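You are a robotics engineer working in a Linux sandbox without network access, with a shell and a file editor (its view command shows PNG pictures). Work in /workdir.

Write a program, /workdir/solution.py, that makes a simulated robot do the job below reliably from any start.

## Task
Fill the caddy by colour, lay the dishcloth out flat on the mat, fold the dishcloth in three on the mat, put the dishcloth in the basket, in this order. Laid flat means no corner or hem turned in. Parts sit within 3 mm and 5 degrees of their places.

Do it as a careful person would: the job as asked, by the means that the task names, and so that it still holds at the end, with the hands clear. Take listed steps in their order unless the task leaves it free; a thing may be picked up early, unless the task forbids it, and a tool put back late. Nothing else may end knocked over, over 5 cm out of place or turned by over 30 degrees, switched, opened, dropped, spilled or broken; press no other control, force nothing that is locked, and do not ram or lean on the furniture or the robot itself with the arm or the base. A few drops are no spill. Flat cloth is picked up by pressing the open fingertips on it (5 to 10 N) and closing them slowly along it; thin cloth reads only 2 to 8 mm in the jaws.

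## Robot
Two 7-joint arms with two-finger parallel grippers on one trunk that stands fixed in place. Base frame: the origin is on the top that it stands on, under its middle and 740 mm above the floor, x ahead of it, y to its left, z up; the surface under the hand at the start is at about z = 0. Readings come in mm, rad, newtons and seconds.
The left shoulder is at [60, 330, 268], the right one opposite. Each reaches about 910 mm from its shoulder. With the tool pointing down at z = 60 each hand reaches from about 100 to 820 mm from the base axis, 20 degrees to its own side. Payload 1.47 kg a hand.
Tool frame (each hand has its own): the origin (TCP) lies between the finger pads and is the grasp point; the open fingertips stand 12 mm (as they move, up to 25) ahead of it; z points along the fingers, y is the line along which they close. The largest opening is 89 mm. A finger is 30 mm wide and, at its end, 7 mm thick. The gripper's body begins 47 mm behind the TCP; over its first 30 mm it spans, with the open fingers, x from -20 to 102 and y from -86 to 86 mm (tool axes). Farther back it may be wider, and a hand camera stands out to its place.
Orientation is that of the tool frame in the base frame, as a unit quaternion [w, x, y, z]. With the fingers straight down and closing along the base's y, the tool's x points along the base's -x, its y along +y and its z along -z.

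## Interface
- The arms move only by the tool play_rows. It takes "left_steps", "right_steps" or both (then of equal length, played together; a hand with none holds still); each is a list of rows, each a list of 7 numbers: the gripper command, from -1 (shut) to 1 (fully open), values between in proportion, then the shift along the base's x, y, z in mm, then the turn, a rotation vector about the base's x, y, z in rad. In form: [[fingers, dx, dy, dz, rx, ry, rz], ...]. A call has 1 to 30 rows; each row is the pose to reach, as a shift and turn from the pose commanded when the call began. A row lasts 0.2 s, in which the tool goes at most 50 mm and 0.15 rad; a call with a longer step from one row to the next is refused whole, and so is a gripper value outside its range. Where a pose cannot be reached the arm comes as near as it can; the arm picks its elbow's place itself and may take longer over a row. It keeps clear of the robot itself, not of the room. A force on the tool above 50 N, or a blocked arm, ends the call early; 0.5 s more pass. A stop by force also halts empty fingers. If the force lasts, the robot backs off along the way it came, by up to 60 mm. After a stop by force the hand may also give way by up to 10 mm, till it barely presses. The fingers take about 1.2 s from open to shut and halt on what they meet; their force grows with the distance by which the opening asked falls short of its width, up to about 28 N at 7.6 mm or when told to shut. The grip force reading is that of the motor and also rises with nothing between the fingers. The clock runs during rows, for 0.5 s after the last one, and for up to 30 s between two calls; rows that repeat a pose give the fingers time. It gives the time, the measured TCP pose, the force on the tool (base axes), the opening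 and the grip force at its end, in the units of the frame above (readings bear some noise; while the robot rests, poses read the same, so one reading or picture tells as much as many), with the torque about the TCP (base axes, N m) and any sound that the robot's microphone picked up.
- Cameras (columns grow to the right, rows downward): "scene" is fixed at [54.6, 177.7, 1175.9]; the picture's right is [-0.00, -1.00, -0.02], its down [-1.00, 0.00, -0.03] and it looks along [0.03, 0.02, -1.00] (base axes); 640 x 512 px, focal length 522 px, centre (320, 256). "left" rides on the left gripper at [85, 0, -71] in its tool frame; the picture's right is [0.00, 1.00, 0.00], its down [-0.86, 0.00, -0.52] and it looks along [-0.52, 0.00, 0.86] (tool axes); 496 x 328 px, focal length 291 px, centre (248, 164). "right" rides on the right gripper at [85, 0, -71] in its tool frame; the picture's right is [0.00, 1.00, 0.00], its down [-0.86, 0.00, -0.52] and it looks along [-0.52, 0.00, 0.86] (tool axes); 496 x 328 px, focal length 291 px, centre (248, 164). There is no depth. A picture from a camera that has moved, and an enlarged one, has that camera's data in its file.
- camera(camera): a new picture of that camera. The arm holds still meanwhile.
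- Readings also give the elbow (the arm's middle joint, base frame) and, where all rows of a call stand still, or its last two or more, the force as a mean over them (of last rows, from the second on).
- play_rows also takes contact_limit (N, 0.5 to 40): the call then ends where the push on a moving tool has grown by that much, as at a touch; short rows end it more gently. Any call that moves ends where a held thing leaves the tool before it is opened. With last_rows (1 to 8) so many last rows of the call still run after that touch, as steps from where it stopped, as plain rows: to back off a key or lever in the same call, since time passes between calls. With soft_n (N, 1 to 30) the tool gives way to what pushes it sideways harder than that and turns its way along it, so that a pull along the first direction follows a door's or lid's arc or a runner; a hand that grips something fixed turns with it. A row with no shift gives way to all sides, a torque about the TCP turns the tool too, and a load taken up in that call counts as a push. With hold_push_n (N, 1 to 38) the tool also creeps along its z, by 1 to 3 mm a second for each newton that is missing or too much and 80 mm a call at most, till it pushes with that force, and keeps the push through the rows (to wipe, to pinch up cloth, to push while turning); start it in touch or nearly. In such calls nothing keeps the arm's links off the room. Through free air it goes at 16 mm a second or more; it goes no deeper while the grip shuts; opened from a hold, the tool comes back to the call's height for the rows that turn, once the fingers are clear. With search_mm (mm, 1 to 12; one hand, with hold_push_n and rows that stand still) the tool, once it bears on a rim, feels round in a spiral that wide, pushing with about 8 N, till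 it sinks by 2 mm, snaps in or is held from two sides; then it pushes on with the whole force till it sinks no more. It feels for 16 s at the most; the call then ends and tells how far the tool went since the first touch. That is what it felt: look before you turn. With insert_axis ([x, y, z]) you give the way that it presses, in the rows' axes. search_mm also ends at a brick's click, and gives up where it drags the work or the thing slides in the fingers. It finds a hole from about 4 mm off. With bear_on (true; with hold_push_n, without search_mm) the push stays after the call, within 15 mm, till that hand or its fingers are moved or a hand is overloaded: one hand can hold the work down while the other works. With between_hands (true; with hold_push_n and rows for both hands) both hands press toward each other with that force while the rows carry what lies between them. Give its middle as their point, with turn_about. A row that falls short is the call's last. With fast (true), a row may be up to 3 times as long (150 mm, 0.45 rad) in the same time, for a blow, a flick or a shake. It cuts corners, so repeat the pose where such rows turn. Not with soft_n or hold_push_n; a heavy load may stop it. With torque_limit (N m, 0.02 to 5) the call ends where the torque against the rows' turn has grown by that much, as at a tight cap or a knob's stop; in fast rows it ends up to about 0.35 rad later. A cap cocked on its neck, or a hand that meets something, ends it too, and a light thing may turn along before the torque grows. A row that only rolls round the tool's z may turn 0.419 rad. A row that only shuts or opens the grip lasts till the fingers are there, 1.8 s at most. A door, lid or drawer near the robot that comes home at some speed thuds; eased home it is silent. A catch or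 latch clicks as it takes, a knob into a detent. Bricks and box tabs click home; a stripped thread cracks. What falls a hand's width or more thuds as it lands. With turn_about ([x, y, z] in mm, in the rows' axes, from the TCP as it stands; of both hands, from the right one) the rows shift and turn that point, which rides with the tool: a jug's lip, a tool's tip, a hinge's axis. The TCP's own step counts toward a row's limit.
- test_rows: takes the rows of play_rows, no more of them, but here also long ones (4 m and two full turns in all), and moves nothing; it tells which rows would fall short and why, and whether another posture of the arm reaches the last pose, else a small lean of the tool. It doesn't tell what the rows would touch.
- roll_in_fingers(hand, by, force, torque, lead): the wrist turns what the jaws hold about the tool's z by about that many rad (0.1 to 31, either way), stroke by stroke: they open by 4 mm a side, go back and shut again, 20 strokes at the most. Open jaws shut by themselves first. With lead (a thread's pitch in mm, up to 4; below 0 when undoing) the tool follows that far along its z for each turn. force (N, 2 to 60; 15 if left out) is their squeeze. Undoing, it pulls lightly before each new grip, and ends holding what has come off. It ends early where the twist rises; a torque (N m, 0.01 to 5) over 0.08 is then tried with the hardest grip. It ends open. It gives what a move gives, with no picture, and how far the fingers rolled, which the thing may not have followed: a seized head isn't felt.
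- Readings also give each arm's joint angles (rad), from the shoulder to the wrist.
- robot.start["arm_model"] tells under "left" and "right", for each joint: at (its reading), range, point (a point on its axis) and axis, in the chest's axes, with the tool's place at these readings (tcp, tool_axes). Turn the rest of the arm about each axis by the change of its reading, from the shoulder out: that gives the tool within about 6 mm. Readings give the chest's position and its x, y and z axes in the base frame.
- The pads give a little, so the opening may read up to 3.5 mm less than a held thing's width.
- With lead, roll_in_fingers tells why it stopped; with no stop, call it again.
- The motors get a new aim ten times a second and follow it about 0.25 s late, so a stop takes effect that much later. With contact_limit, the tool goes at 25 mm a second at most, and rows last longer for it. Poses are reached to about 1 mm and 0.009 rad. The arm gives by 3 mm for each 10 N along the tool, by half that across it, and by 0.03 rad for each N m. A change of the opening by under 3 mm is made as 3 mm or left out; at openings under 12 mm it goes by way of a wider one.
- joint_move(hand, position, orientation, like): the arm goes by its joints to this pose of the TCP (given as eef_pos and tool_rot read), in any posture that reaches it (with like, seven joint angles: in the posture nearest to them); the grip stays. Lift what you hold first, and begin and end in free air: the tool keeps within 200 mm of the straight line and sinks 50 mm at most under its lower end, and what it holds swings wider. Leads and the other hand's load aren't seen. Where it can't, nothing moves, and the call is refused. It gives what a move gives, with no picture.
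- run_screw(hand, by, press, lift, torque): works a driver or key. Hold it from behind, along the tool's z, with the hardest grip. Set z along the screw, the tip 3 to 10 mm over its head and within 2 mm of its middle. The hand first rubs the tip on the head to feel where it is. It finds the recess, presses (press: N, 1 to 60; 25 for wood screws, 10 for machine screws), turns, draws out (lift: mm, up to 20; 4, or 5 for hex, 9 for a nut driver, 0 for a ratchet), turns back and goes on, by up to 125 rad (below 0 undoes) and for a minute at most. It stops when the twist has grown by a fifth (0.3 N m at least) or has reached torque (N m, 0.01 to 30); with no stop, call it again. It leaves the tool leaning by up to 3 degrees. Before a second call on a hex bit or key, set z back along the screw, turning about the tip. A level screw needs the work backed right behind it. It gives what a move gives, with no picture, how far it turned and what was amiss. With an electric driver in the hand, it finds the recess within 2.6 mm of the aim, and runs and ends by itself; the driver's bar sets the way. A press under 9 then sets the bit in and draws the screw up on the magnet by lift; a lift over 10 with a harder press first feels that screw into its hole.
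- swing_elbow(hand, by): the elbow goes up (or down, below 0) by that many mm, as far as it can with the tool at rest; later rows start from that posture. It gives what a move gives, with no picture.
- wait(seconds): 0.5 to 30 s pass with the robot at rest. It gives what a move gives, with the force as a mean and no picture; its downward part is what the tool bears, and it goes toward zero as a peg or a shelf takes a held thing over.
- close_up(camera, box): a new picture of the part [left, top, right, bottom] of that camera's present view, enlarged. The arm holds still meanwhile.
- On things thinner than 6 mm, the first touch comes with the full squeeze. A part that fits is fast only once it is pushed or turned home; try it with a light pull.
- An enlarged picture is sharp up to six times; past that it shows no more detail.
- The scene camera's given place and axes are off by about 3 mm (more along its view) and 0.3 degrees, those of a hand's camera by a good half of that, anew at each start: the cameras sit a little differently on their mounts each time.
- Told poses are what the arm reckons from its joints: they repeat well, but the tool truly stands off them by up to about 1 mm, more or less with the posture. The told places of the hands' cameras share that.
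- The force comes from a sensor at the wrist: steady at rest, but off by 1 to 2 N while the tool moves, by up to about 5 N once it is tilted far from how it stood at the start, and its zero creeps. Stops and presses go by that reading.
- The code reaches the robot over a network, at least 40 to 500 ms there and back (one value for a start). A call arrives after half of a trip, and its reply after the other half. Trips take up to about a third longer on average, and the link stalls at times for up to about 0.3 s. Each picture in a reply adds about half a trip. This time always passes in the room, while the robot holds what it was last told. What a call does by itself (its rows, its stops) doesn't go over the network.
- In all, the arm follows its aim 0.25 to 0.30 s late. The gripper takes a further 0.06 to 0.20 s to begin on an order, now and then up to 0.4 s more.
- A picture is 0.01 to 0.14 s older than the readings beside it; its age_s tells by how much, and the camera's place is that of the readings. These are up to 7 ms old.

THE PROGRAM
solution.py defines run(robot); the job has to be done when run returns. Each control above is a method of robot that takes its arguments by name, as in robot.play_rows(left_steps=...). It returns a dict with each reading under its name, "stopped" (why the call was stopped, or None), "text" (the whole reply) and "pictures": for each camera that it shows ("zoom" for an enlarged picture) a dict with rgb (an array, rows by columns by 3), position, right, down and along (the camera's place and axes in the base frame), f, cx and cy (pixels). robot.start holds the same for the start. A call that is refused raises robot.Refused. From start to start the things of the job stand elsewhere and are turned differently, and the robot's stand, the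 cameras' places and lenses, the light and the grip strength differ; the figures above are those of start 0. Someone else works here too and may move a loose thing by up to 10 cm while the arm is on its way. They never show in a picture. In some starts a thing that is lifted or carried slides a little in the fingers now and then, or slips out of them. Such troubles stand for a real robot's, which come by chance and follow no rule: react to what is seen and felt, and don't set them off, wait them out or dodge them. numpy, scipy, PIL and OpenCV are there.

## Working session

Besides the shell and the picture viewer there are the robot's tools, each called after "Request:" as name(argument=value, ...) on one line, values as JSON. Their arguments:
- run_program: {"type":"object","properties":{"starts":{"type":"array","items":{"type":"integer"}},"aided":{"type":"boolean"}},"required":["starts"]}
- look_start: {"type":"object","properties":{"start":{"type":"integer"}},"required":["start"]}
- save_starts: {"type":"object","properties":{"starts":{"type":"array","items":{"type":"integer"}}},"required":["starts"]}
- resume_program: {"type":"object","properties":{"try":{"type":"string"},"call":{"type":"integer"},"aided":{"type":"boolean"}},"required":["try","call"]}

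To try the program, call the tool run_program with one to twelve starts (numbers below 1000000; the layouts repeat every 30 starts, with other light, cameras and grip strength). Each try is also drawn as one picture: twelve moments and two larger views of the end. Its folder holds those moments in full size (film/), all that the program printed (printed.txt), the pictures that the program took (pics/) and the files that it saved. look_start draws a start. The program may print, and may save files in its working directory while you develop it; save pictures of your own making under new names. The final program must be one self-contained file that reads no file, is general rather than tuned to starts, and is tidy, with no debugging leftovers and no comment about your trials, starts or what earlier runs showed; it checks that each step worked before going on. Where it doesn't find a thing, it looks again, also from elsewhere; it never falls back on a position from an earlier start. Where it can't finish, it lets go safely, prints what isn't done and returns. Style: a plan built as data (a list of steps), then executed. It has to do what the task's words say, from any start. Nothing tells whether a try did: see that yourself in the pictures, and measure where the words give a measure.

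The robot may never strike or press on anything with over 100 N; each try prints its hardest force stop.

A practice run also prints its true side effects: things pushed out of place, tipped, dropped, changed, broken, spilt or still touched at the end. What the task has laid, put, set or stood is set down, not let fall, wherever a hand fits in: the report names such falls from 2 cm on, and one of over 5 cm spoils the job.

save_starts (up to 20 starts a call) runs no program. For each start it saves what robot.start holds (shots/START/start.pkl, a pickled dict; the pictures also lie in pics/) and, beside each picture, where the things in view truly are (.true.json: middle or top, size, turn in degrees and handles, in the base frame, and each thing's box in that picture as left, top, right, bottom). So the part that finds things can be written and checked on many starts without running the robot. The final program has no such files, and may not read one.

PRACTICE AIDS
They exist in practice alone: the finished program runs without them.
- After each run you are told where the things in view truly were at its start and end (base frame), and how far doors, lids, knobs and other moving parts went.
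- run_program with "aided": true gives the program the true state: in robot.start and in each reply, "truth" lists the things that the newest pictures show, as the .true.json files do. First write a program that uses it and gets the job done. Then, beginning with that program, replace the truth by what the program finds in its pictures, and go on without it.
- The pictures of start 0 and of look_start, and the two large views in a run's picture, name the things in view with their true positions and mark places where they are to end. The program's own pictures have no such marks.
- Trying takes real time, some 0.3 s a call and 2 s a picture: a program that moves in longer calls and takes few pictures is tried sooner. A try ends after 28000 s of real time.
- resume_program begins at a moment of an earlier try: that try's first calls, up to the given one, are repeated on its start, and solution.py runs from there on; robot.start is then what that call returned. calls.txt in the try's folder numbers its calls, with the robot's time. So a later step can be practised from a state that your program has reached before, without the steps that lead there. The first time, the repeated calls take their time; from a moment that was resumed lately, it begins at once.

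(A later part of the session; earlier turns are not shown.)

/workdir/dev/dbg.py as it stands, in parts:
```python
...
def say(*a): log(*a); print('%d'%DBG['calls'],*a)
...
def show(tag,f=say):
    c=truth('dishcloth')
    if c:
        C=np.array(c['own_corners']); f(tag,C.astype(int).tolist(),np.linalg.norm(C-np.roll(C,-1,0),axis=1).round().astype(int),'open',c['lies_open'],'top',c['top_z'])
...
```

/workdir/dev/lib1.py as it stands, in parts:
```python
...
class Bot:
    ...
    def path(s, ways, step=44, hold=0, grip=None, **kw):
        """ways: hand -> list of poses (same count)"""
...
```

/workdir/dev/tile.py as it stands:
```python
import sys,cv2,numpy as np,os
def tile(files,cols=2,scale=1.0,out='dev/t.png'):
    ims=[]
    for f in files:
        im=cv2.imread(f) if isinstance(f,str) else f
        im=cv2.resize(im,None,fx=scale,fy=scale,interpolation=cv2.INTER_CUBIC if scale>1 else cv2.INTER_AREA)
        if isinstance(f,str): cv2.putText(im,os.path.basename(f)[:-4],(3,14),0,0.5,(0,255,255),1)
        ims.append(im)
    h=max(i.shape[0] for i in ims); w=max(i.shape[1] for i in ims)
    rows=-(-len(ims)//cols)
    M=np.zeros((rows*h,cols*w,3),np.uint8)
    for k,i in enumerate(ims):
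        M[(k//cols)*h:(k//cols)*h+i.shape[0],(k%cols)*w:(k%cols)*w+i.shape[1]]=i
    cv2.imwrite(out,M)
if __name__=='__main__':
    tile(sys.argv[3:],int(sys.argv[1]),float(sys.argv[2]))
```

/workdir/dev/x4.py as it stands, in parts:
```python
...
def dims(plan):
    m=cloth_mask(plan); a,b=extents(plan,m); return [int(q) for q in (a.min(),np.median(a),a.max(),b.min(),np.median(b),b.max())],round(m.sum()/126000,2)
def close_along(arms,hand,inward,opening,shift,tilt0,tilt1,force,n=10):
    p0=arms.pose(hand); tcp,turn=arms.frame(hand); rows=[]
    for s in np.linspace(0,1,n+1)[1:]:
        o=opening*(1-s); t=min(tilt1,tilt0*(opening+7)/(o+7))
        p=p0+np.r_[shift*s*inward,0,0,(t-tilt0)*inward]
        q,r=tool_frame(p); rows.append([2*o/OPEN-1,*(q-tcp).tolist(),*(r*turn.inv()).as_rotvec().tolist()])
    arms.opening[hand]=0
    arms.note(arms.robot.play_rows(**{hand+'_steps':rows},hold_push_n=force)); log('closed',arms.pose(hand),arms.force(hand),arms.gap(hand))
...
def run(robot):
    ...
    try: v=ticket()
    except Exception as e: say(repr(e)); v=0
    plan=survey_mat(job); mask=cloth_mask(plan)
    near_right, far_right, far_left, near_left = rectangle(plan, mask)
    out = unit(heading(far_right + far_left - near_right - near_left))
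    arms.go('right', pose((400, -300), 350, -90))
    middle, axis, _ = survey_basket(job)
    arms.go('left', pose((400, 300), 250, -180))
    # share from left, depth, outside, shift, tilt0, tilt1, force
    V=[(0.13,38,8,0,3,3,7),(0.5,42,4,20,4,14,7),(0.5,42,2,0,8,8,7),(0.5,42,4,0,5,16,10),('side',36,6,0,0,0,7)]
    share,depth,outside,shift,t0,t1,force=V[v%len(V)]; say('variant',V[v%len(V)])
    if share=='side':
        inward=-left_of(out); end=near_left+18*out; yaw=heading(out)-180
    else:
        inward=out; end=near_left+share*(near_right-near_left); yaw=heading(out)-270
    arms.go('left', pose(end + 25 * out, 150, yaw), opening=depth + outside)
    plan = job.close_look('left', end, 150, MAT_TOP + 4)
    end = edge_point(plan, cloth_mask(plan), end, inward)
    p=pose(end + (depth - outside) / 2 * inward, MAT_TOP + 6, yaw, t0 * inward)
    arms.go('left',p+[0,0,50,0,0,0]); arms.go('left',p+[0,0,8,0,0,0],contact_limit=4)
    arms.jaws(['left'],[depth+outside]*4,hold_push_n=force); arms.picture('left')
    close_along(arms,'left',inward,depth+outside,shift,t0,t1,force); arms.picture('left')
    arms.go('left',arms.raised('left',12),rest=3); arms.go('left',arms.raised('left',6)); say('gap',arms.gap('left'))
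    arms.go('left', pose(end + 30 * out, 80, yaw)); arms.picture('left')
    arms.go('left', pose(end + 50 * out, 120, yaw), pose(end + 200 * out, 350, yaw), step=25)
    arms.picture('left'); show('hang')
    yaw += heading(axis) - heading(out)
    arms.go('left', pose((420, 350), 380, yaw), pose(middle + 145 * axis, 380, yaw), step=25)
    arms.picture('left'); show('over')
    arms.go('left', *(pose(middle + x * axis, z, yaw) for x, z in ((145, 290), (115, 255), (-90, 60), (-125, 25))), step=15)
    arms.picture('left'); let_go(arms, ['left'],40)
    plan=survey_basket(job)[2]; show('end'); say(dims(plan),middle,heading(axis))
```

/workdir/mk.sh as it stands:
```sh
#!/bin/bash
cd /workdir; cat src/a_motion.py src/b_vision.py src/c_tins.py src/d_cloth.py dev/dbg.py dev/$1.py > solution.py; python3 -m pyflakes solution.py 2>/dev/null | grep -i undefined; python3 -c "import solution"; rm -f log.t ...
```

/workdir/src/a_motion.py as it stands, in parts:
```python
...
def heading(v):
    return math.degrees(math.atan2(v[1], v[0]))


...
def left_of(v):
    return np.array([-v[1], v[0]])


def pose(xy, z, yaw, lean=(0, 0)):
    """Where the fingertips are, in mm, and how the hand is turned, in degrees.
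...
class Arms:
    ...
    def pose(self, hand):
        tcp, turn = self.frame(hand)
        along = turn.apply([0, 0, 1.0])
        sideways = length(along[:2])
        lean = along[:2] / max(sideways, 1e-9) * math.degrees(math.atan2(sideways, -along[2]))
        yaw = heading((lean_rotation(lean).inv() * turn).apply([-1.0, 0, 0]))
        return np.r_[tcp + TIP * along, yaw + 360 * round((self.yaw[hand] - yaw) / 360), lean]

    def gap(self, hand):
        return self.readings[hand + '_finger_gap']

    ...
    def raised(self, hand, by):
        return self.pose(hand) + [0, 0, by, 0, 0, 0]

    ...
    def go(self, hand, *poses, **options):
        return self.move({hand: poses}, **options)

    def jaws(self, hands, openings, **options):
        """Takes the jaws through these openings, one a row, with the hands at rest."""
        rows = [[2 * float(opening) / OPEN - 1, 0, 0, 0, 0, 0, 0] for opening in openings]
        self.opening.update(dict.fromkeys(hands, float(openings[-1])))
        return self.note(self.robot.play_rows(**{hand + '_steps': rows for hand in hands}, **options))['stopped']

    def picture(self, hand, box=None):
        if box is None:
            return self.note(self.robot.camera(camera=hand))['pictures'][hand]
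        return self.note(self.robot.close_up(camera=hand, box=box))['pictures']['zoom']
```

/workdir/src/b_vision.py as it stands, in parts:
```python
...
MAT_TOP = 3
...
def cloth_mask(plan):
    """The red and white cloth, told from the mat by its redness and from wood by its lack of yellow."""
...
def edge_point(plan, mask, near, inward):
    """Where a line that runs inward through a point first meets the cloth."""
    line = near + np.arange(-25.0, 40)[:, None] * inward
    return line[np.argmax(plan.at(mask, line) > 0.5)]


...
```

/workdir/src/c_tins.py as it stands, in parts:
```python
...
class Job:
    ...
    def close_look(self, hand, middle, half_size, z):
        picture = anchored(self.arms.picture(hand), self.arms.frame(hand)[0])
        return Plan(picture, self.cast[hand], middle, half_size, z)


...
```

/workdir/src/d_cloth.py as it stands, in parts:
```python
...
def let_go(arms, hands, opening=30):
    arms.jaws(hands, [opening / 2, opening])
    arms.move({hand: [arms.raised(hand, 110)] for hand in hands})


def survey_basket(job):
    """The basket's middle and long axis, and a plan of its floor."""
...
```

Request:
resume_program(try="030_start0", call=86, aided=true)

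```text
start 0: the program ran to its end; ended at 265 s after 30 calls; force stops 0; side effects: none; picture: runs/031_start0/film.png
truly, at the start (base frame, mm): mint tin middle [223.0, -126.0, 36.0], turned 129.0 degrees; assam tin middle [440.0, -123.0, 36.0], turned 40.0 degrees; rooibos tin middle [100.0, -140.0, 36.0], turned 160.0 degrees; camomile tin middle [358.0, -137.0, 36.0], turned 84.0 degrees; jasmine tin middle [293.0, -125.0, 36.0], turned 100.0 degrees; dishcloth middle [304.0, 585.0, 23.0], its own corners [[164.0, 529.0, 9.0], [412.0, 515.0, 13.0], [444.0, 644.0, 9.0], [193.0, 675.0, 9.0]], 32% lying open; mat top [280.0, 180.0, 3.0], turned 90.0 degrees; cloth basket top [278.0, 593.0, 8.0], turned 80.0 degrees; basket middle [278.0, 593.0, 21.0], turned 80.0 degrees; tea caddy middle [295.0, -225.0, 14.0], turned 90.0 degrees
truly, at the end (base frame, mm): mint tin middle [223.0, -126.0, 36.0], turned 129.0 degrees; assam tin middle [440.0, -123.0, 36.0], turned 40.0 degrees; rooibos tin middle [100.0, -140.0, 36.0], turned 160.0 degrees; camomile tin middle [358.0, -137.0, 36.0], turned 84.0 degrees; jasmine tin middle [293.0, -125.0, 36.0], turned 100.0 degrees; dishcloth middle [188.0, 581.0, 32.0], its own corners [[153.0, 610.0, 9.0], [243.0, 440.0, 1.0], [137.0, 626.0, 9.0], [175.0, 713.0, 47.0]], 27% lying open; mat top [280.0, 180.0, 3.0], turned 90.0 degrees; cloth basket top [279.0, 577.0, 8.0], turned 80.0 degrees; tea caddy middle [295.0, -225.0, 14.0], turned 90.0 degrees; basket middle [279.0, 577.0, 21.0], turned 80.0 degrees
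7 variant (0.13, 38, 8, 0, 3, 3, 7)
8 WALL left -15 [ 189.3  466.9  152.5 -274.   -19.   -20.1]
8 STOP stopped in row 15 (left hand): the arm was blocked (forearm on something outside); the commanded pose is now t
10 WALL left -17 [ 189.   467.8  146.5 -274.4  -18.9  -19.8]
10 STOP stopped in row 2 (left hand): the arm was blocked (forearm on something outside); the commanded pose is now th
11 WALL left -13 [ 189.2  468.9  142.2 -274.8  -18.7  -19.4]
11 STOP stopped in row 1 (left hand): the arm was blocked (forearm on something outside); the commanded pose is now th
12 WALL left -16 [ 185.9  464.7  131.7 -274.8  -18.7  -19.4]
14 WALL left -18 [ 183.1  461.1  120.9 -275.1  -18.9  -19.3]
14 STOP stopped in row 4 (left hand): the arm was blocked (forearm on something outside); the commanded pose is now th
16 WALL left -17 [ 182.9  461.2  133.4 -275.   -19.4  -19.8]
17 WALL left -13 [ 183.7  460.8  139.3 -275.   -20.2  -20.5]
17 gap 0.0
18 WALL left -18 [ 181.4  464.6  123.4 -275.8  -19.   -19.5]
18 STOP stopped in row 2 (left hand): the arm was blocked (forearm on something outside); the commanded pose is now th
21 hang [[153, 610, 9], [243, 440, 1], [137, 626, 9], [175, 713, 47]] [193 214 102 112] open 0.27 top 76.0
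23 over [[153, 610, 9], [243, 440, 1], [137, 626, 9], [175, 713, 47]] [193 214 102 112] open 0.27 top 76.0
24 WALL left -11 [ 257.4  579.1  123.  -281.7   -0.3    0.8]
24 STOP stopped in row 30 (left hand): the arm was blocked (forearm on something outside); the commanded pose is now t
27 WALL left -13 [ 257.3  578.8  232.9 -281.8   -1.4   -0.3]
30 end [[153, 610, 9], [243, 440, 1], [137, 626, 9], [175, 713, 47]] [193 214 102 112] open 0.27 top 76.0
30 ([45, 145, 175, 88, 195, 276], np.float64(0.27)) [278. 576.] -10.5
```

```bash
cd /workdir; echo -n 0 > dev/ticket; cat dev/kin.py | head -60; cat dev/wall.py | head -40
```

```text
import pickle,numpy as np
from scipy.spatial.transform import Rotation as Rot
from scipy.optimize import least_squares
S=pickle.load(open('/workdir/shots/0/start.pkl','rb')); M=S['arm_model']; CH=np.array([0,0,268.])
def fk(h,q,allp=False):
    m=M[h]; R=np.eye(3); t=np.zeros(3); pts=[]
    for i in range(7):
        p=np.array(m['point'][i]); a=np.array(m['axis'][i])
        pts.append(R@p+t+CH)
        Ri=Rot.from_rotvec(a*(q[i]-m['at'][i])).as_matrix()
        t=R@(p-Ri@p)+t; R=R@Ri
    P=R@np.array(m['tcp'])+t+CH; A=R@np.array(m['tool_axes']).T
    return (P,A,pts) if allp else (P,A)
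if __name__=='__main__':
    np.set_printoptions(precision=1,suppress=True)
    for h in M:
        print(h,fk(h,np.zeros(7),True))
    print(fk('left',[-1.054,0.171,0.496,2.513,-0.18,0.485,2.562],True))
    for q4 in (0,1,2,2.5,2.8,3.0,3.15):
        P,A,p=fk('left',[0,0,0,q4,0,0,0],True); print(q4,p[4],np.linalg.norm(p[4]-p[0]),P)
import sys; sys.path.insert(0,'dev')
from kin import *
from lib1 import rot_pose
np.set_printoptions(precision=2,suppress=True)
def ik(h,P,q0):
    q0=np.array(q0,float)
    def f(q):
        p,A=fk(h,q); return np.r_[p-P[:3],200*Rot.from_matrix(A@rot_pose(P).as_matrix().T).as_rotvec(),5*(q-q0)]
    return least_squares(f,q0).x
def j4(h,q):
    m=M[h]; R=np.eye(3)
    for i in range(3): R=R@Rot.from_rotvec(np.array(m['axis'][i])*(q[i]-m['at'][i])).as_matrix()
    return R@np.array(m['axis'][3])
if __name__=='__main__':
  for P,q in (([181.6,543.3,57.6,-190.4,0,0],[-0.7,-0.5,-0.5,3.,-0.4,0.6,-1.]),([283,305.2,329.6,-180,0,0],[-0.4,-0.9,0.3,2.4,0.2,1.6,-0.2]),([182.1,546.3,130.2,-180,0,0],[-0.7,-0.7,-0.4,2.9,-0.3,1.,-0.8]),([282,304.4,330.2,-180,0,0],[-0.3,-0.9,0.3,2.4,0.2,1.6,-0.2])):
    q=ik('left',np.array(P),q); p,A,pts=fk('left',q,True); print(q,pts[2],pts[3],j4('left',q))
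```

Request:
resume_program(try="030_start0", call=66, aided=true)

```text
start 0: the program ran to its end; ended at 222 s after 30 calls; force stops 0; side effects: none; picture: runs/032_start0/film.png
truly, at the start (base frame, mm): mint tin middle [223.0, -126.0, 36.0], turned 129.0 degrees; assam tin middle [440.0, -123.0, 36.0], turned 40.0 degrees; rooibos tin middle [100.0, -140.0, 36.0], turned 160.0 degrees; camomile tin middle [358.0, -137.0, 36.0], turned 84.0 degrees; jasmine tin middle [293.0, -125.0, 36.0], turned 100.0 degrees; dishcloth middle [304.0, 585.0, 23.0], its own corners [[164.0, 529.0, 9.0], [412.0, 515.0, 13.0], [444.0, 644.0, 9.0], [193.0, 675.0, 9.0]], 32% lying open; mat top [280.0, 180.0, 3.0], turned 90.0 degrees; cloth basket top [278.0, 593.0, 8.0], turned 80.0 degrees; basket middle [278.0, 593.0, 21.0], turned 80.0 degrees; tea caddy middle [295.0, -225.0, 14.0], turned 90.0 degrees
truly, at the end (base frame, mm): mint tin middle [223.0, -126.0, 36.0], turned 129.0 degrees; assam tin middle [440.0, -123.0, 36.0], turned 40.0 degrees; rooibos tin middle [100.0, -140.0, 36.0], turned 160.0 degrees; camomile tin middle [358.0, -137.0, 36.0], turned 84.0 degrees; jasmine tin middle [293.0, -125.0, 36.0], turned 100.0 degrees; dishcloth middle [297.0, 565.0, 19.0], its own corners [[445.0, 604.0, 27.0], [370.0, 571.0, 9.0], [200.0, 561.0, 9.0], [170.0, 638.0, 22.0]], 33% lying open; mat top [280.0, 180.0, 3.0], turned 90.0 degrees; cloth basket top [279.0, 577.0, 8.0], turned 80.0 degrees; tea caddy middle [295.0, -225.0, 14.0], turned 90.0 degrees; basket middle [279.0, 577.0, 21.0], turned 80.0 degrees
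7 variant (0.13, 38, 8, 0, 3, 3, 7)
17 gap 3.1
21 hang [[400, 163, 98], [320, 105, 50], [311, 38, 289], [358, 115, 381]] [110 248 129 290] open 0.1 top 381.0
23 over [[475, 603, 127], [388, 566, 79], [362, 502, 319], [426, 565, 412]] [106 250 129 292] open 0.1 top 412.0
24 WALL left -12 [ 264.2  578.6  130.9 -280.7   -0.6    0.1]
24 STOP stopped in row 29 (left hand): the arm was blocked (forearm on something outside); the commanded pose is now t
27 WALL left -13 [ 264.5  578.1  241.  -280.7   -0.5    0.2]
30 end [[445, 604, 27], [370, 571, 9], [200, 561, 9], [170, 638, 22]] [ 84 170  84 277] open 0.33 top 47.0
30 ([70, 269, 285, 82, 136, 166], np.float64(0.3)) [280. 576.] -10.5
```

```bash
cd /workdir; R=runs/032_start0; ls $R; python3 dev/tile.py 3 1.0 $(ls $R/0*.png | tail -8); grep -n "closed\|jaws\|move left" $R/log.txt | cut -c1-150
```

```text
003_survey_mat_r.pkl
003_survey_mat_r.png
006_survey_basket_l.pkl
006_survey_basket_l.png
009_run_l.pkl
009_run_l.png
013_run_l.pkl
013_run_l.png
015_run_l.pkl
015_run_l.png
019_run_l.pkl
019_run_l.png
021_run_l.pkl
021_run_l.png
023_run_l.pkl
023_run_l.png
025_run_l.pkl
025_run_l.png
030_survey_basket_l.pkl
030_survey_basket_l.png
calls.txt
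film
film.png
log.txt
pics
printed.txt
solution.py
1:  1 155.6 move left [ 379.7  560.4  219.7 -139.7   -0.2   -0.1] F [-0.3  0.   0. ] gap 29.7
5:  5 165.2 move left [253.4 590.  394.3  -0.2 -31.2   0.2] F [0.7 0.4 0.1] gap 88.5
7:  7 171.9 move left [ 399.6  300.4  250.2 -179.7    0.1    0.1] F [0.1 0.3 0.3] gap 88.5
9:  8 175.1 move left [ 180.6   88.   149.4 -266.5   -4.8    9.7] F [0.  0.5 0.2] gap 46.5
11: 10 176.6 move left [ 174.3   86.3   59.6 -266.     1.8    2.6] F [-0.3  0.   0.2] gap 46.5
12: 11 178.9 move left [ 173.6   87.    16.8 -265.9    2.9   -0.1] F [ 0.  -0.2  0.2] gap 46.5
13: 12 180.4 jaws left [ 174.7   86.8    5.7 -265.9    2.9   -0.1] F [-0.1 -0.1  0.5] gap 46.5 {'hold_push_n': 7}
15: 14 189.6 closed [ 176.8   84.9    6.3 -266.     3.6   -0.4] [2.8 0.7 7.1] 5.9
17: 16 191.3 move left [ 174.9   86.7   15.1 -266.1    3.    -0.3] F [ 0.2 -0.1 -0.1] gap 3.1
18: 17 192.1 move left [ 174.9   87.    20.8 -266.1    3.    -0.3] F [ 0.2 -0.1  0. ] gap 3.1
20: 18 193.2 move left [ 189.    88.5   80.  -265.7   -1.3    2.6] F [ 0.2 -0.2 -0.2] gap 3.1
22: 20 196.8 move left [ 358.4   99.4  350.  -266.3   -0.2    0.3] F [-0.3  0.1 -0.3] gap 3.1
25: 22 201.5 move left [ 423.1  550.   380.4 -280.7    0.5    0.1] F [-0.1 -0.1 -0.1] gap 3.1
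30: 24 208.8 move left [ 264.2  578.6  130.9 -280.7   -0.6    0.1] F [-0.3 -0.2  0. ] gap 3.1
32: 26 210.6 jaws left [ 264.2  578.5  130.8 -280.7   -0.6    0.1] F [-0.2  0.   0.2] gap 40.2 
34: 27 211.8 move left [ 264.5  578.1  241.  -280.7   -0.5    0.2] F [ 0.  -0.1  0.2] gap 40.2
35: 29 221.4 move left [253.6 589.8 394.1   0.2 -30.9  -0.2] F [0.4 0.4 0.2] gap 88.5
```

View /workdir/dev/t.png

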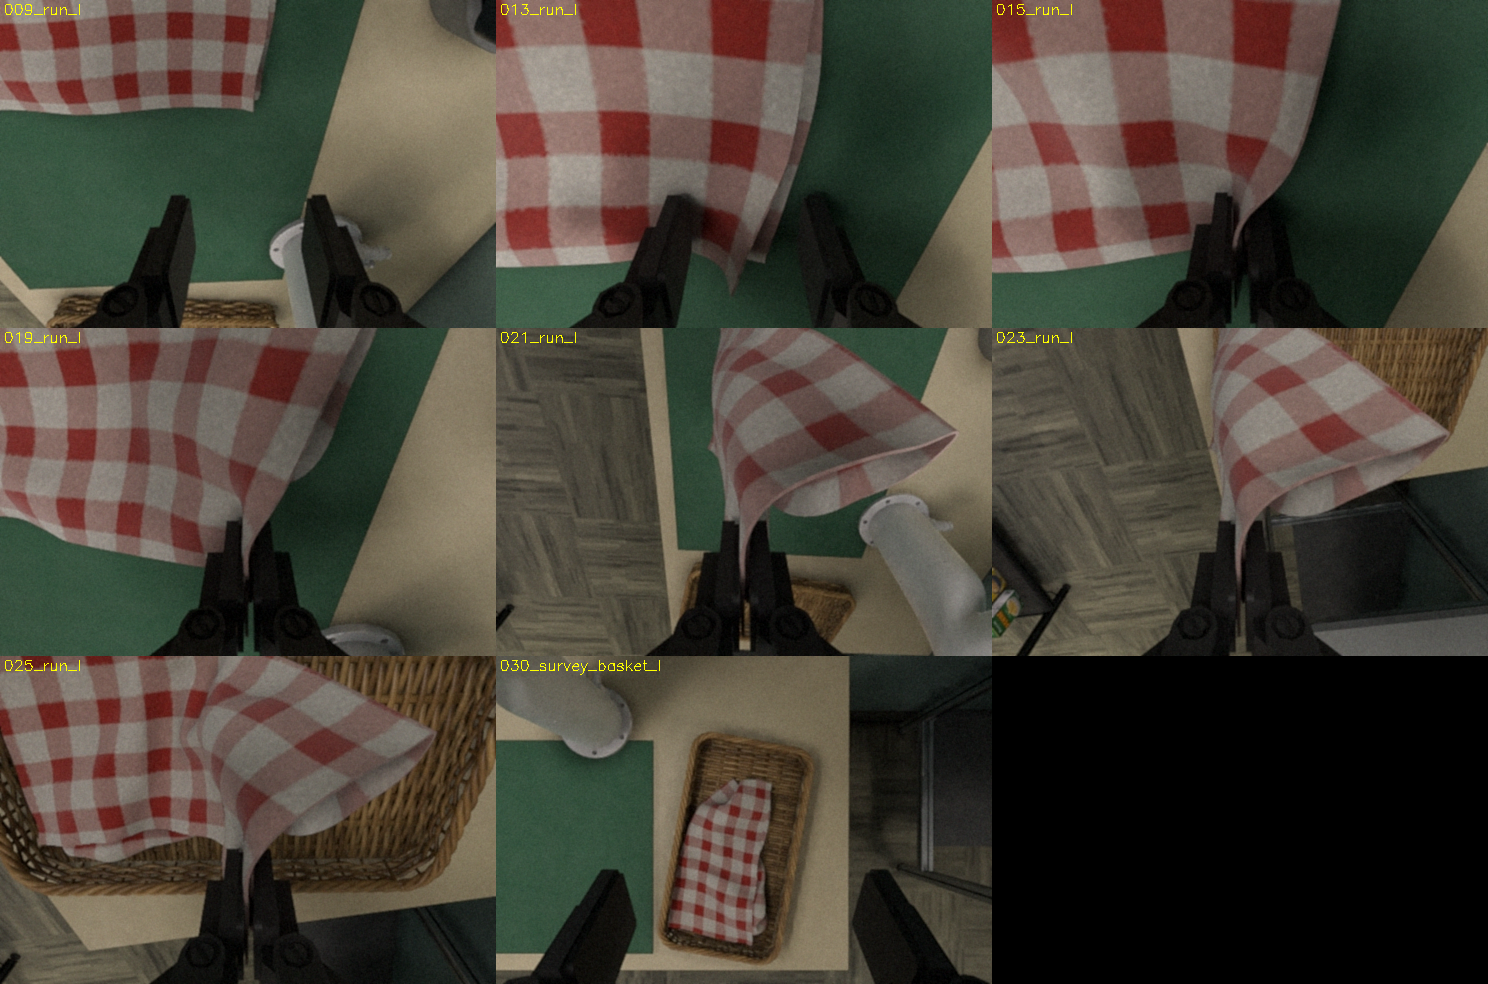

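```bash
cd /workdir; nproc; python3 - <<'EOF'
s=open('dev/x4.py').read()
s=s[:s.index("    # share from left")]+'''    # share from left, depth, outside, shift, tilt0, tilt1, force
    V=[(0.5,42,4,20,4,14,7),(0.5,42,4,0,5,16,10),(0.5,42,2,0,8,8,7),('side',36,6,0,0,0,7),(0.3,42,4,0,4,14,7)]
    share,depth,outside,shift,t0,t1,force=V[v%len(V)]; say('variant',V[v%len(V)])
    if share=='side':
        inward=-left_of(out); end=far_left-18*out; yaw=heading(out)-180
    else:
        inward=-out; end=far_left+share*(far_right-far_left); yaw=heading(out)-270
    arms.go('left', pose(end - 25 * out, 150, yaw), opening=depth + outside)
    plan = job.close_look('left', end, 150, MAT_TOP + 4)
    end = edge_point(plan, cloth_mask(plan), end, inward)
    p=pose(end + (depth - outside) / 2 * inward, MAT_TOP + 6, yaw, t0 * inward)
    arms.go('left',p+[0,0,50,0,0,0]); arms.go('left',p+[0,0,8,0,0,0],contact_limit=4)
    arms.jaws(['left'],[depth+outside]*4,hold_push_n=force); arms.picture('left')
    close_along(arms,'left',inward,depth+outside,shift,t0,t1,force); arms.picture('left')
    arms.go('left',arms.raised('left',12),rest=3); arms.go('left',arms.raised('left',6)); say('gap',arms.gap('left'))
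    arms.go('left', pose(end - 30 * out, 80, yaw)); arms.picture('left')
    arms.go('left', pose(end - 50 * out, 150, yaw), pose(end - 100 * out, 370, yaw), step=25)
    arms.picture('left'); show('hang')
    yaw += heading(axis) - heading(out) + 180
    arms.go('left', pose((430, 350), 380, yaw - 90), pose(middle + 145 * axis, 380, yaw), step=25)
    arms.picture('left'); show('over')
    arms.go('left', *(pose(middle + x * axis, z, yaw) for x, z in ((145, 290), (115, 255), (-90, 60), (-125, 25))), step=15)
    say(arms.readings['left_elbow'],arms.readings['left_joint angles'])
    arms.picture('left'); let_go(arms, ['left'],40)
    plan=survey_basket(job)[2]; show('end'); say(dims(plan),middle,heading(axis))
'''
open('dev/x4.py','w').write(s)
EOF
echo -n 0 > dev/ticket; ./mk.sh x4
```

```text
2
```

Request:
resume_program(try="030_start0", call=66, aided=true)

```text
start 0: the program ran to its end; ended at 213 s after 30 calls; force stops 0; side effects: none; picture: runs/033_start0/film.png
truly, at the start (base frame, mm): mint tin middle [223.0, -126.0, 36.0], turned 129.0 degrees; assam tin middle [440.0, -123.0, 36.0], turned 40.0 degrees; rooibos tin middle [100.0, -140.0, 36.0], turned 160.0 degrees; camomile tin middle [358.0, -137.0, 36.0], turned 84.0 degrees; jasmine tin middle [293.0, -125.0, 36.0], turned 100.0 degrees; dishcloth middle [304.0, 585.0, 23.0], its own corners [[164.0, 529.0, 9.0], [412.0, 515.0, 13.0], [444.0, 644.0, 9.0], [193.0, 675.0, 9.0]], 32% lying open; mat top [280.0, 180.0, 3.0], turned 90.0 degrees; cloth basket top [278.0, 593.0, 8.0], turned 80.0 degrees; basket middle [278.0, 593.0, 21.0], turned 80.0 degrees; tea caddy middle [295.0, -225.0, 14.0], turned 90.0 degrees
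truly, at the end (base frame, mm): mint tin middle [223.0, -126.0, 36.0], turned 129.0 degrees; assam tin middle [440.0, -123.0, 36.0], turned 40.0 degrees; rooibos tin middle [100.0, -140.0, 36.0], turned 160.0 degrees; camomile tin middle [358.0, -137.0, 36.0], turned 84.0 degrees; jasmine tin middle [293.0, -125.0, 36.0], turned 100.0 degrees; dishcloth middle [347.0, 588.0, 22.0], its own corners [[130.0, 546.0, 12.0], [418.0, 576.0, 9.0], [470.0, 452.0, 9.0], [408.0, 514.0, 15.0]], 37% lying open; mat top [280.0, 180.0, 3.0], turned 90.0 degrees; cloth basket top [279.0, 577.0, 8.0], turned 80.0 degrees; tea caddy middle [295.0, -225.0, 14.0], turned 90.0 degrees; basket middle [279.0, 577.0, 21.0], turned 80.0 degrees
7 variant (0.5, 42, 4, 20, 4, 14, 7)
16 SHORT left [ 428.9   56.    17.6 -265.8  -13.1   -1.3] [ 422.    56.1   12.5 -265.9  -13.9   -1.1]
17 gap 9.4
21 hang [[386, 119, 382], [406, 65, 96], [302, 42, 12], [315, 69, 105]] [292 136  98 290] open 0.1 top 389.0
23 over [[391, 490, 383], [380, 540, 100], [472, 448, 9], [415, 473, 124]] [288 159 131 261] open 0.11 top 398.0
24 WALL left 18 [ 239.3  583.1  107.1 -100.7   -0.2    0. ]
25 [-23.0, 340.2, 553.9] [-0.412, -0.354, -0.935, 2.873, -0.565, 0.555, 0.569]
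28 WALL left -11 [ 157.6  598.3  135.2 -100.2   -2.6   -6.7]
30 end [[130, 546, 12], [418, 576, 9], [470, 452, 9], [408, 514, 15]] [290 134  88 280] open 0.37 top 59.0
30 ([61, 338, 350, 114, 127, 164], np.float64(0.36)) [280. 576.] -10.5
```

Request:
resume_program(try="030_start0", call=66, aided=true)

```text
start 0: the program ran to its end; ended at 213 s after 30 calls; force stops 0; side effects: none; picture: runs/034_start0/film.png
truly, at the start (base frame, mm): mint tin middle [223.0, -126.0, 36.0], turned 129.0 degrees; assam tin middle [440.0, -123.0, 36.0], turned 40.0 degrees; rooibos tin middle [100.0, -140.0, 36.0], turned 160.0 degrees; camomile tin middle [358.0, -137.0, 36.0], turned 84.0 degrees; jasmine tin middle [293.0, -125.0, 36.0], turned 100.0 degrees; dishcloth middle [304.0, 585.0, 23.0], its own corners [[164.0, 529.0, 9.0], [412.0, 515.0, 13.0], [444.0, 644.0, 9.0], [193.0, 675.0, 9.0]], 32% lying open; mat top [280.0, 180.0, 3.0], turned 90.0 degrees; cloth basket top [278.0, 593.0, 8.0], turned 80.0 degrees; basket middle [278.0, 593.0, 21.0], turned 80.0 degrees; tea caddy middle [295.0, -225.0, 14.0], turned 90.0 degrees
truly, at the end (base frame, mm): mint tin middle [223.0, -126.0, 36.0], turned 129.0 degrees; assam tin middle [440.0, -123.0, 36.0], turned 40.0 degrees; rooibos tin middle [100.0, -140.0, 36.0], turned 160.0 degrees; camomile tin middle [358.0, -137.0, 36.0], turned 84.0 degrees; jasmine tin middle [293.0, -125.0, 36.0], turned 100.0 degrees; dishcloth middle [340.0, 573.0, 24.0], its own corners [[133.0, 548.0, 9.0], [391.0, 545.0, 9.0], [438.0, 413.0, 10.0], [387.0, 501.0, 28.0]], 36% lying open; mat top [280.0, 180.0, 3.0], turned 90.0 degrees; cloth basket top [279.0, 577.0, 8.0], turned 80.0 degrees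; tea caddy middle [295.0, -225.0, 14.0], turned 90.0 degrees; basket middle [279.0, 577.0, 21.0], turned 80.0 degrees
7 variant (0.5, 42, 4, 0, 5, 16, 10)
16 SHORT left [ 449.1   56.3   17.8 -266.1  -14.6   -1.3] [ 441.2   56.5   10.6 -266.1  -15.7   -1.2]
17 gap 9.4
21 hang [[387, 115, 380], [376, 66, 79], [280, 39, 11], [305, 72, 106]] [305 121 104 289] open 0.11 top 383.0
23 over [[396, 490, 382], [358, 606, 82], [422, 411, 8], [417, 464, 130]] [324 218 133 254] open 0.11 top 394.0
24 WALL left 17 [ 239.5  582.9  106.2 -100.9    0.3   -0. ]
25 [-21.9, 341.0, 554.1] [-0.408, -0.349, -0.937, 2.869, -0.557, 0.557, 0.56]
28 WALL left -12 [ 157.3  599.   135.4 -100.2   -2.6   -6.4]
30 end [[133, 548, 9], [391, 545, 9], [438, 413, 10], [387, 501, 28]] [258 140 103 259] open 0.36 top 51.0
30 ([100, 337, 363, 93, 124, 162], np.float64(0.35)) [280. 576.] -10.5
```

```bash
cd /workdir; python3 dev/tile.py 4 0.8 $(ls runs/033_start0/0*.png | tail -7 | sed -n '1p;2p;4p;7p') $(ls runs/034_start0/0*.png | tail -7| sed -n '1p;2p;4p;7p'); grep -h "closed\|jaws" runs/03[34]_start0/log.txt | cut -c1-150
```

```text
 12 180.4 jaws left [ 442.1   58.1    5.3 -266.1   -4.    -0.5] F [0.  0.2 0.1] gap 46.5 {'hold_push_n': 7}
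 14 183.2 closed [ 428.9   56.     5.6 -265.8  -13.1   -1.3] [5.8 0.7 6.7] 10.1
 27 207.9 jaws left [ 157.   598.1   25.6 -100.3   -0.1    0.2] F [0.1 0.  0.4] gap 40.2 
 12 180.2 jaws left [ 443.3   56.7    3.2 -266.1   -4.5   -0.3] F [0.4 1.1 4.9] gap 46.9 {'hold_push_n': 10}
 14 183.1 closed [ 449.1   56.3    5.8 -266.1  -14.6   -1.3] [7.2 1.  9.4] 10.5
 27 207.8 jaws left [ 157.   598.9   25.2 -100.4   -0.2   -0.1] F [0.2 0.  0.1] gap 39.9 
```

View /workdir/dev/t.png

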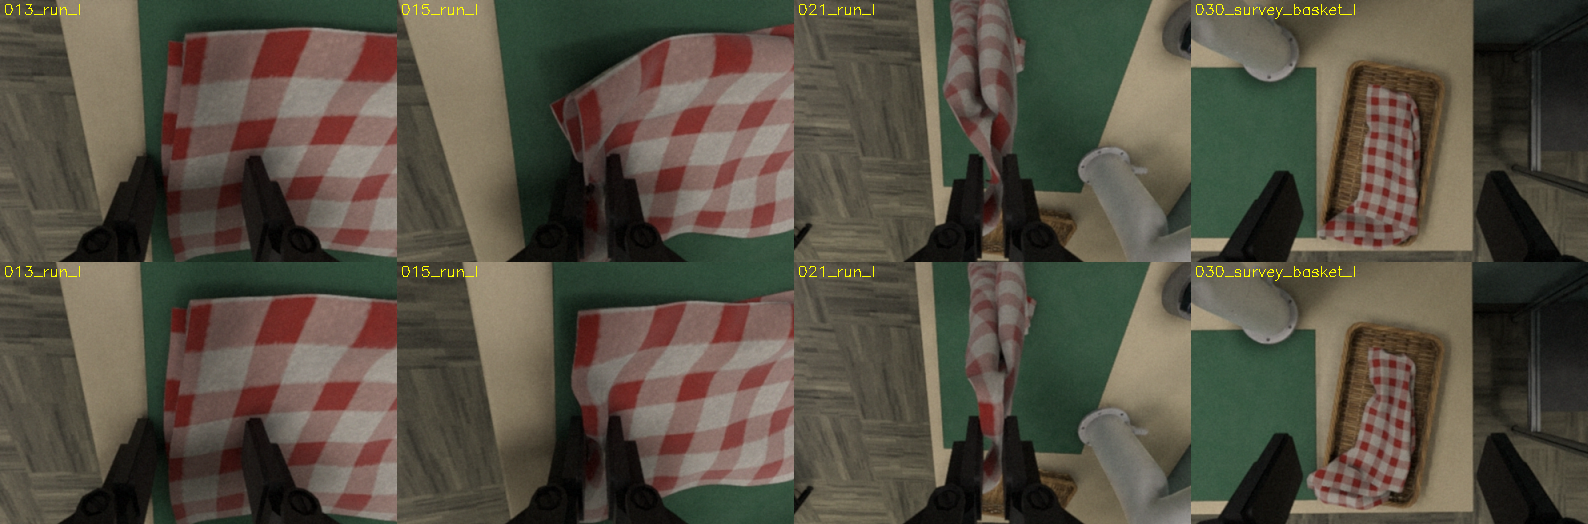

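```bash
cd /workdir; F=""; for r in runs/028_start[0-7] runs/030_start[0-5]; do f=$(ls $r/*survey_mat_r.png | head -1); cp $f /tmp/$(basename $r).png; F="$F /tmp/$(basename $r).png"; done; python3 - $F <<'EOF'
import sys,cv2; sys.path.insert(0,'dev')
from tile import tile
ims=[]
for f in sys.argv[1:]:
    im=cv2.imread(f)[0:328,90:380].copy(); cv2.putText(im,f[5:-4],(3,14),0,0.5,(0,255,255),1); ims.append(im)
tile(ims,5,1.0)
EOF
sed -n '/^def take_out/,/^def far_hem/p' runs/028_start0/solution.py; for i in 0 1 2 3 4 5; do grep -m1 "corner \[" runs/030_start$i/log.txt;  grep -m1 "jaws left" runs/030_start$i/log.txt | cut -c1-70; grep -m1 "jaws left" runs/028_start$i/log.txt | cut -c1-70; grep -m1 pic runs/030_start$i/log.txt | cut -c30-120; done
```

```text
def take_out(job, goal, end_yaw):
    arms = job.arms
    middle, axis, plan = survey_basket(job)
    cloth = plan.xy[cloth_mask(plan)]
    corner = cloth[np.argmax(cloth @ (axis - left_of(axis)))]
    grip, yaw = corner - 12 * axis + 16 * left_of(axis), heading(axis)
    arms.go('left', pose(grip, 120, yaw), opening=PINCH_OPENING)
    if not pinch(arms, {'left': pose(grip, BASKET_FLOOR + 3, yaw)}):
        raise Setback('no corner')
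    way = (goal - grip) / length(goal - grip)
    arms.go('left', pose(grip, 85, yaw), pose(grip + 260 * way, 70, (yaw + end_yaw) / 2), pose(goal - 60 * way, 45, end_yaw), pose(goal, 8, end_yaw), step=35)
    let_go(arms, ['left'])


def far_hem(plan, mask):
  5   8.7 corner [408. 510.] [413. 513.] -30.3210777824246
  8  14.2 jaws left [402.5 521.7   9.4 -30.3  -0.1   0.1] F [ 0.  -0.9
  6  10.9 jaws left [399.3 528.1   9.6  -9.5   0.4   0.1] F [ 0.5 -0.5
et_l [[164, 529, 9], [412, 515, 13], [444, 644, 9], [193, 675, 9]] [248 133 253 149] open 0
  5   8.2 corner [388. 523.] [392. 525.] -18.956380663953745
  8  14.1 jaws left [381.6 534.2  10.5 -19.    0.2  -0. ] F [0.1 0.2 0
  6  11.4 jaws left [377.9 539.7  11.5  -2.6   0.1   0.2] F [0.9 0.1 1
et_l [[148, 512, 9], [396, 528, 13], [411, 660, 9], [159, 660, 9]] [249 133 252 148] open 0
  5   8.9 corner [382. 544.] [386. 547.] -15.224416527877551
  8  15.1 jaws left [375.6 553.3   9.3 -15.1   0.1   0.1] F [-0.5 -0.4
  6  12.1 jaws left [371.1 560.8   9.3   1.9   0.5   0. ] F [0.  0.8 3
et_l [[139, 510, 9], [384, 547, 13], [388, 680, 9], [137, 658, 9]] [248 133 252 148] open 0
  5   7.9 corner [417. 559.] [419. 561.] -12.546579392071521
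  8  13.6 jaws left [407.2 567.4   9.8 -12.4   0.3   0.2] F [0.7 0.3 0
  6  10.9 jaws left [405.1 574.2   9.1   3.3   0.2   0.1] F [0.8 0.2 2
et_l [[174, 520, 9], [419, 561, 13], [421, 694, 9], [170, 668, 9]] [248 133 252 148] open 0
  5   8.8 corner [400. 516.] [405. 514.] -14.716137755507297
  8  15.3 jaws left [393.2 520.1   9.3 -14.5   0.2   0.1] F [ 0.1 -0.1
  6  12.0 jaws left [389.3 534.3   9.7   1.    0.2  -0.1] F [-0.9 -0.2
et_l [[160, 481, 9], [406, 513, 13], [412, 646, 9], [161, 629, 9]] [248 133 252 148] open 0
  5   8.4 corner [340. 541.] [343. 540.] -15.19243587463626
  8  14.1 jaws left [331.5 545.5  10.  -15.2   0.1   0.1] F [0.1 0.  0
  6  11.4 jaws left [327.8 556.7   9.3   2.5   0.2   0. ] F [ 0.6 -0.1
et_l [[100, 503, 9], [345, 540, 13], [349, 674, 9], [98, 652, 9]] [248 134 252 149] open 0.
```

View /workdir/dev/t.png

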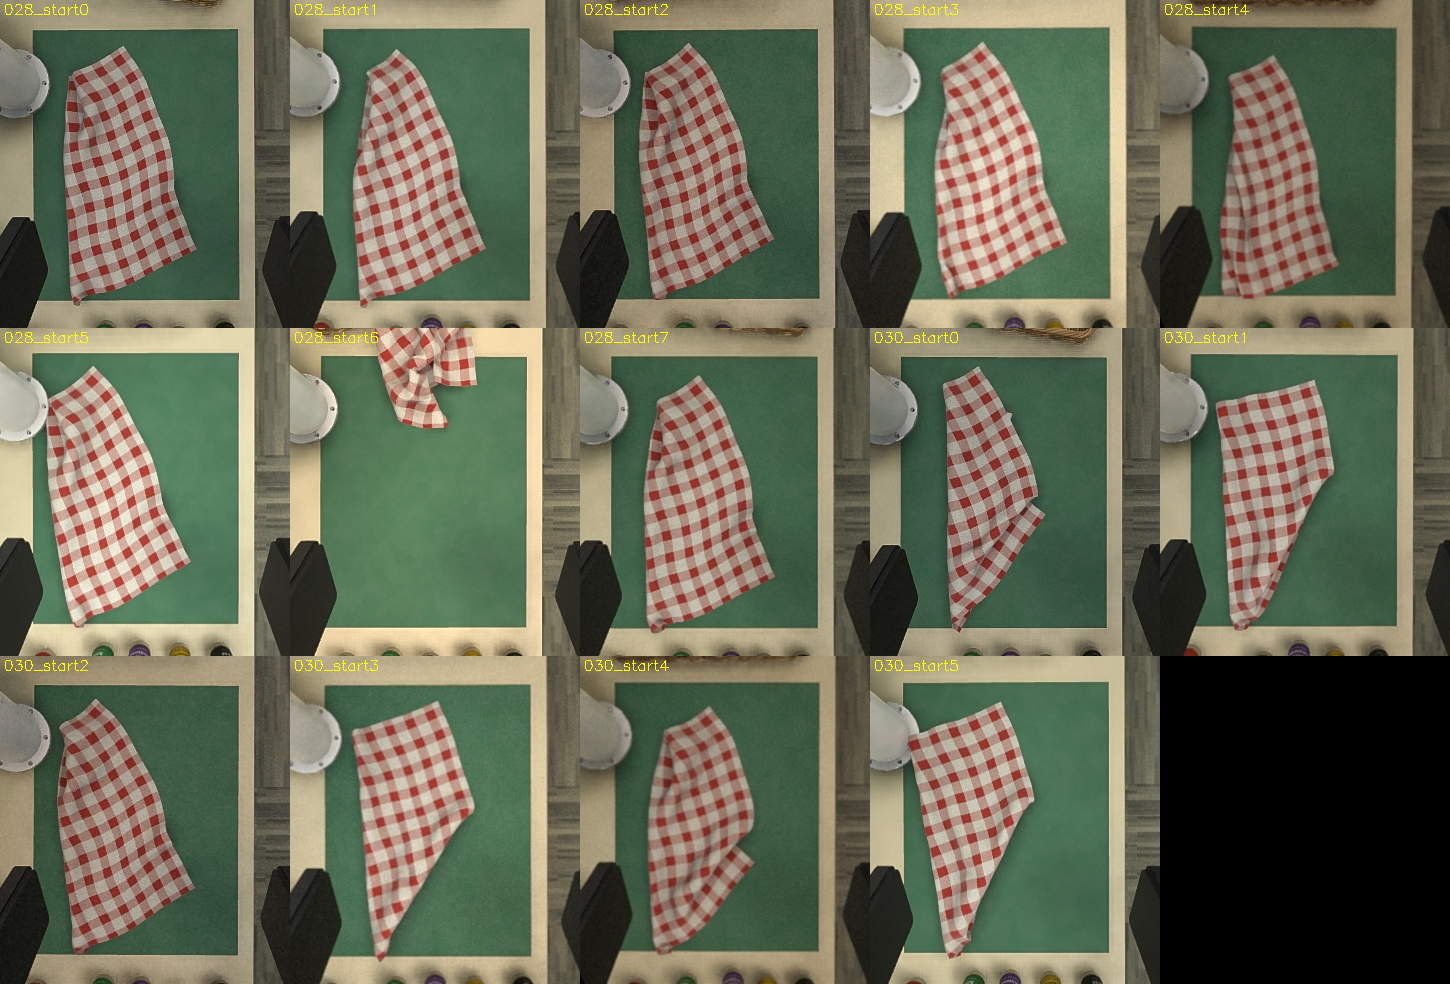

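```bash
cd /workdir; cp src/d_cloth.py dev/d_cloth_old.py; cat dev/tc2.py | head -30; python3 - <<'EOF'
import json,glob
B=[]
for s in range(30):
    for f in glob.glob(f'shots/{s}/**/*scene.true.json',recursive=True):
        T=json.load(open(f)); T=T if isinstance(T,list) else T.get('things',T)
        for t in T:
            if isinstance(t,dict) and t.get('name')=='basket': B.append((s,[round(v) for v in t['centre'][:2]],round(t['yaw']-90)))
print(B)
EOF
```

```text
import pickle,glob,time,sys
exec(open('src/a_motion.py').read()); exec(open('src/b_vision.py').read())
np.set_printoptions(precision=0,suppress=True,linewidth=220)
for f in sys.argv[1:]:
    p,t=pickle.load(open(f,'rb')); c=colour_cast(p)
    plan=Plan(p,c,(300,180),(280,380),5); m=cloth_mask(plan)
    T=[x for x in t if x['name']=='dishcloth'][0]
    if T['lies_open']<0.8: continue
    pts=plan.xy[m]; ang=(cv2.minAreaRect(pts.astype(np.float32))[2]+45)%90-45
    u,v=pts@unit(ang),pts@unit(ang+90)
    widths=[np.ptp(u[abs(v-k)<2]) for k in np.linspace(v.min()+30,v.max()-30,13)]
    lens=[np.ptp(v[abs(u-k)<2]) for k in np.linspace(u.min()+30,u.max()-30,9)]
    cut=[]
    for d in (-135,-45,45,135):
        w=pts@unit(ang+d); cut.append(int((w>w.max()-20).sum()))
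    print(f[9:20],T['lies_open'],'area',m.sum(),'W',np.array([min(widths),np.median(widths),max(widths)]),'L',np.array([min(lens),np.median(lens)]),'tips',cut,[int(q[2]) for q in T['own_corners']])
[(0, [278, 593], -10), (1, [254, 589], -3), (2, [237, 595], 2), (3, [271, 607], 3), (4, [260, 565], 1), (5, [198, 589], 2), (6, [227, 602], 16), (7, [282, 579], -6), (8, [246, 593], -9), (9, [214, 606], 7), (10, [171, 579], 12), (11, [250, 586], 2), (12, [173, 601], 10), (13, [267, 571], -6), (14, [175, 578], -8), (15, [181, 574], 5), (16, [215, 600], 11), (17, [285, 604], -2), (18, [248, 584], -2), (19, [186, 562], 4), (20, [238, 587], 12), (21, [234, 596], -5), (22, [162, 600], -5), (23, [291, 594], 1), (24, [189, 604], -17), (25, [273, 594], -11), (26, [271, 606], 12), (27, [223, 576], -7), (28, [249, 609], 6), (29, [241, 566], 6)]
```

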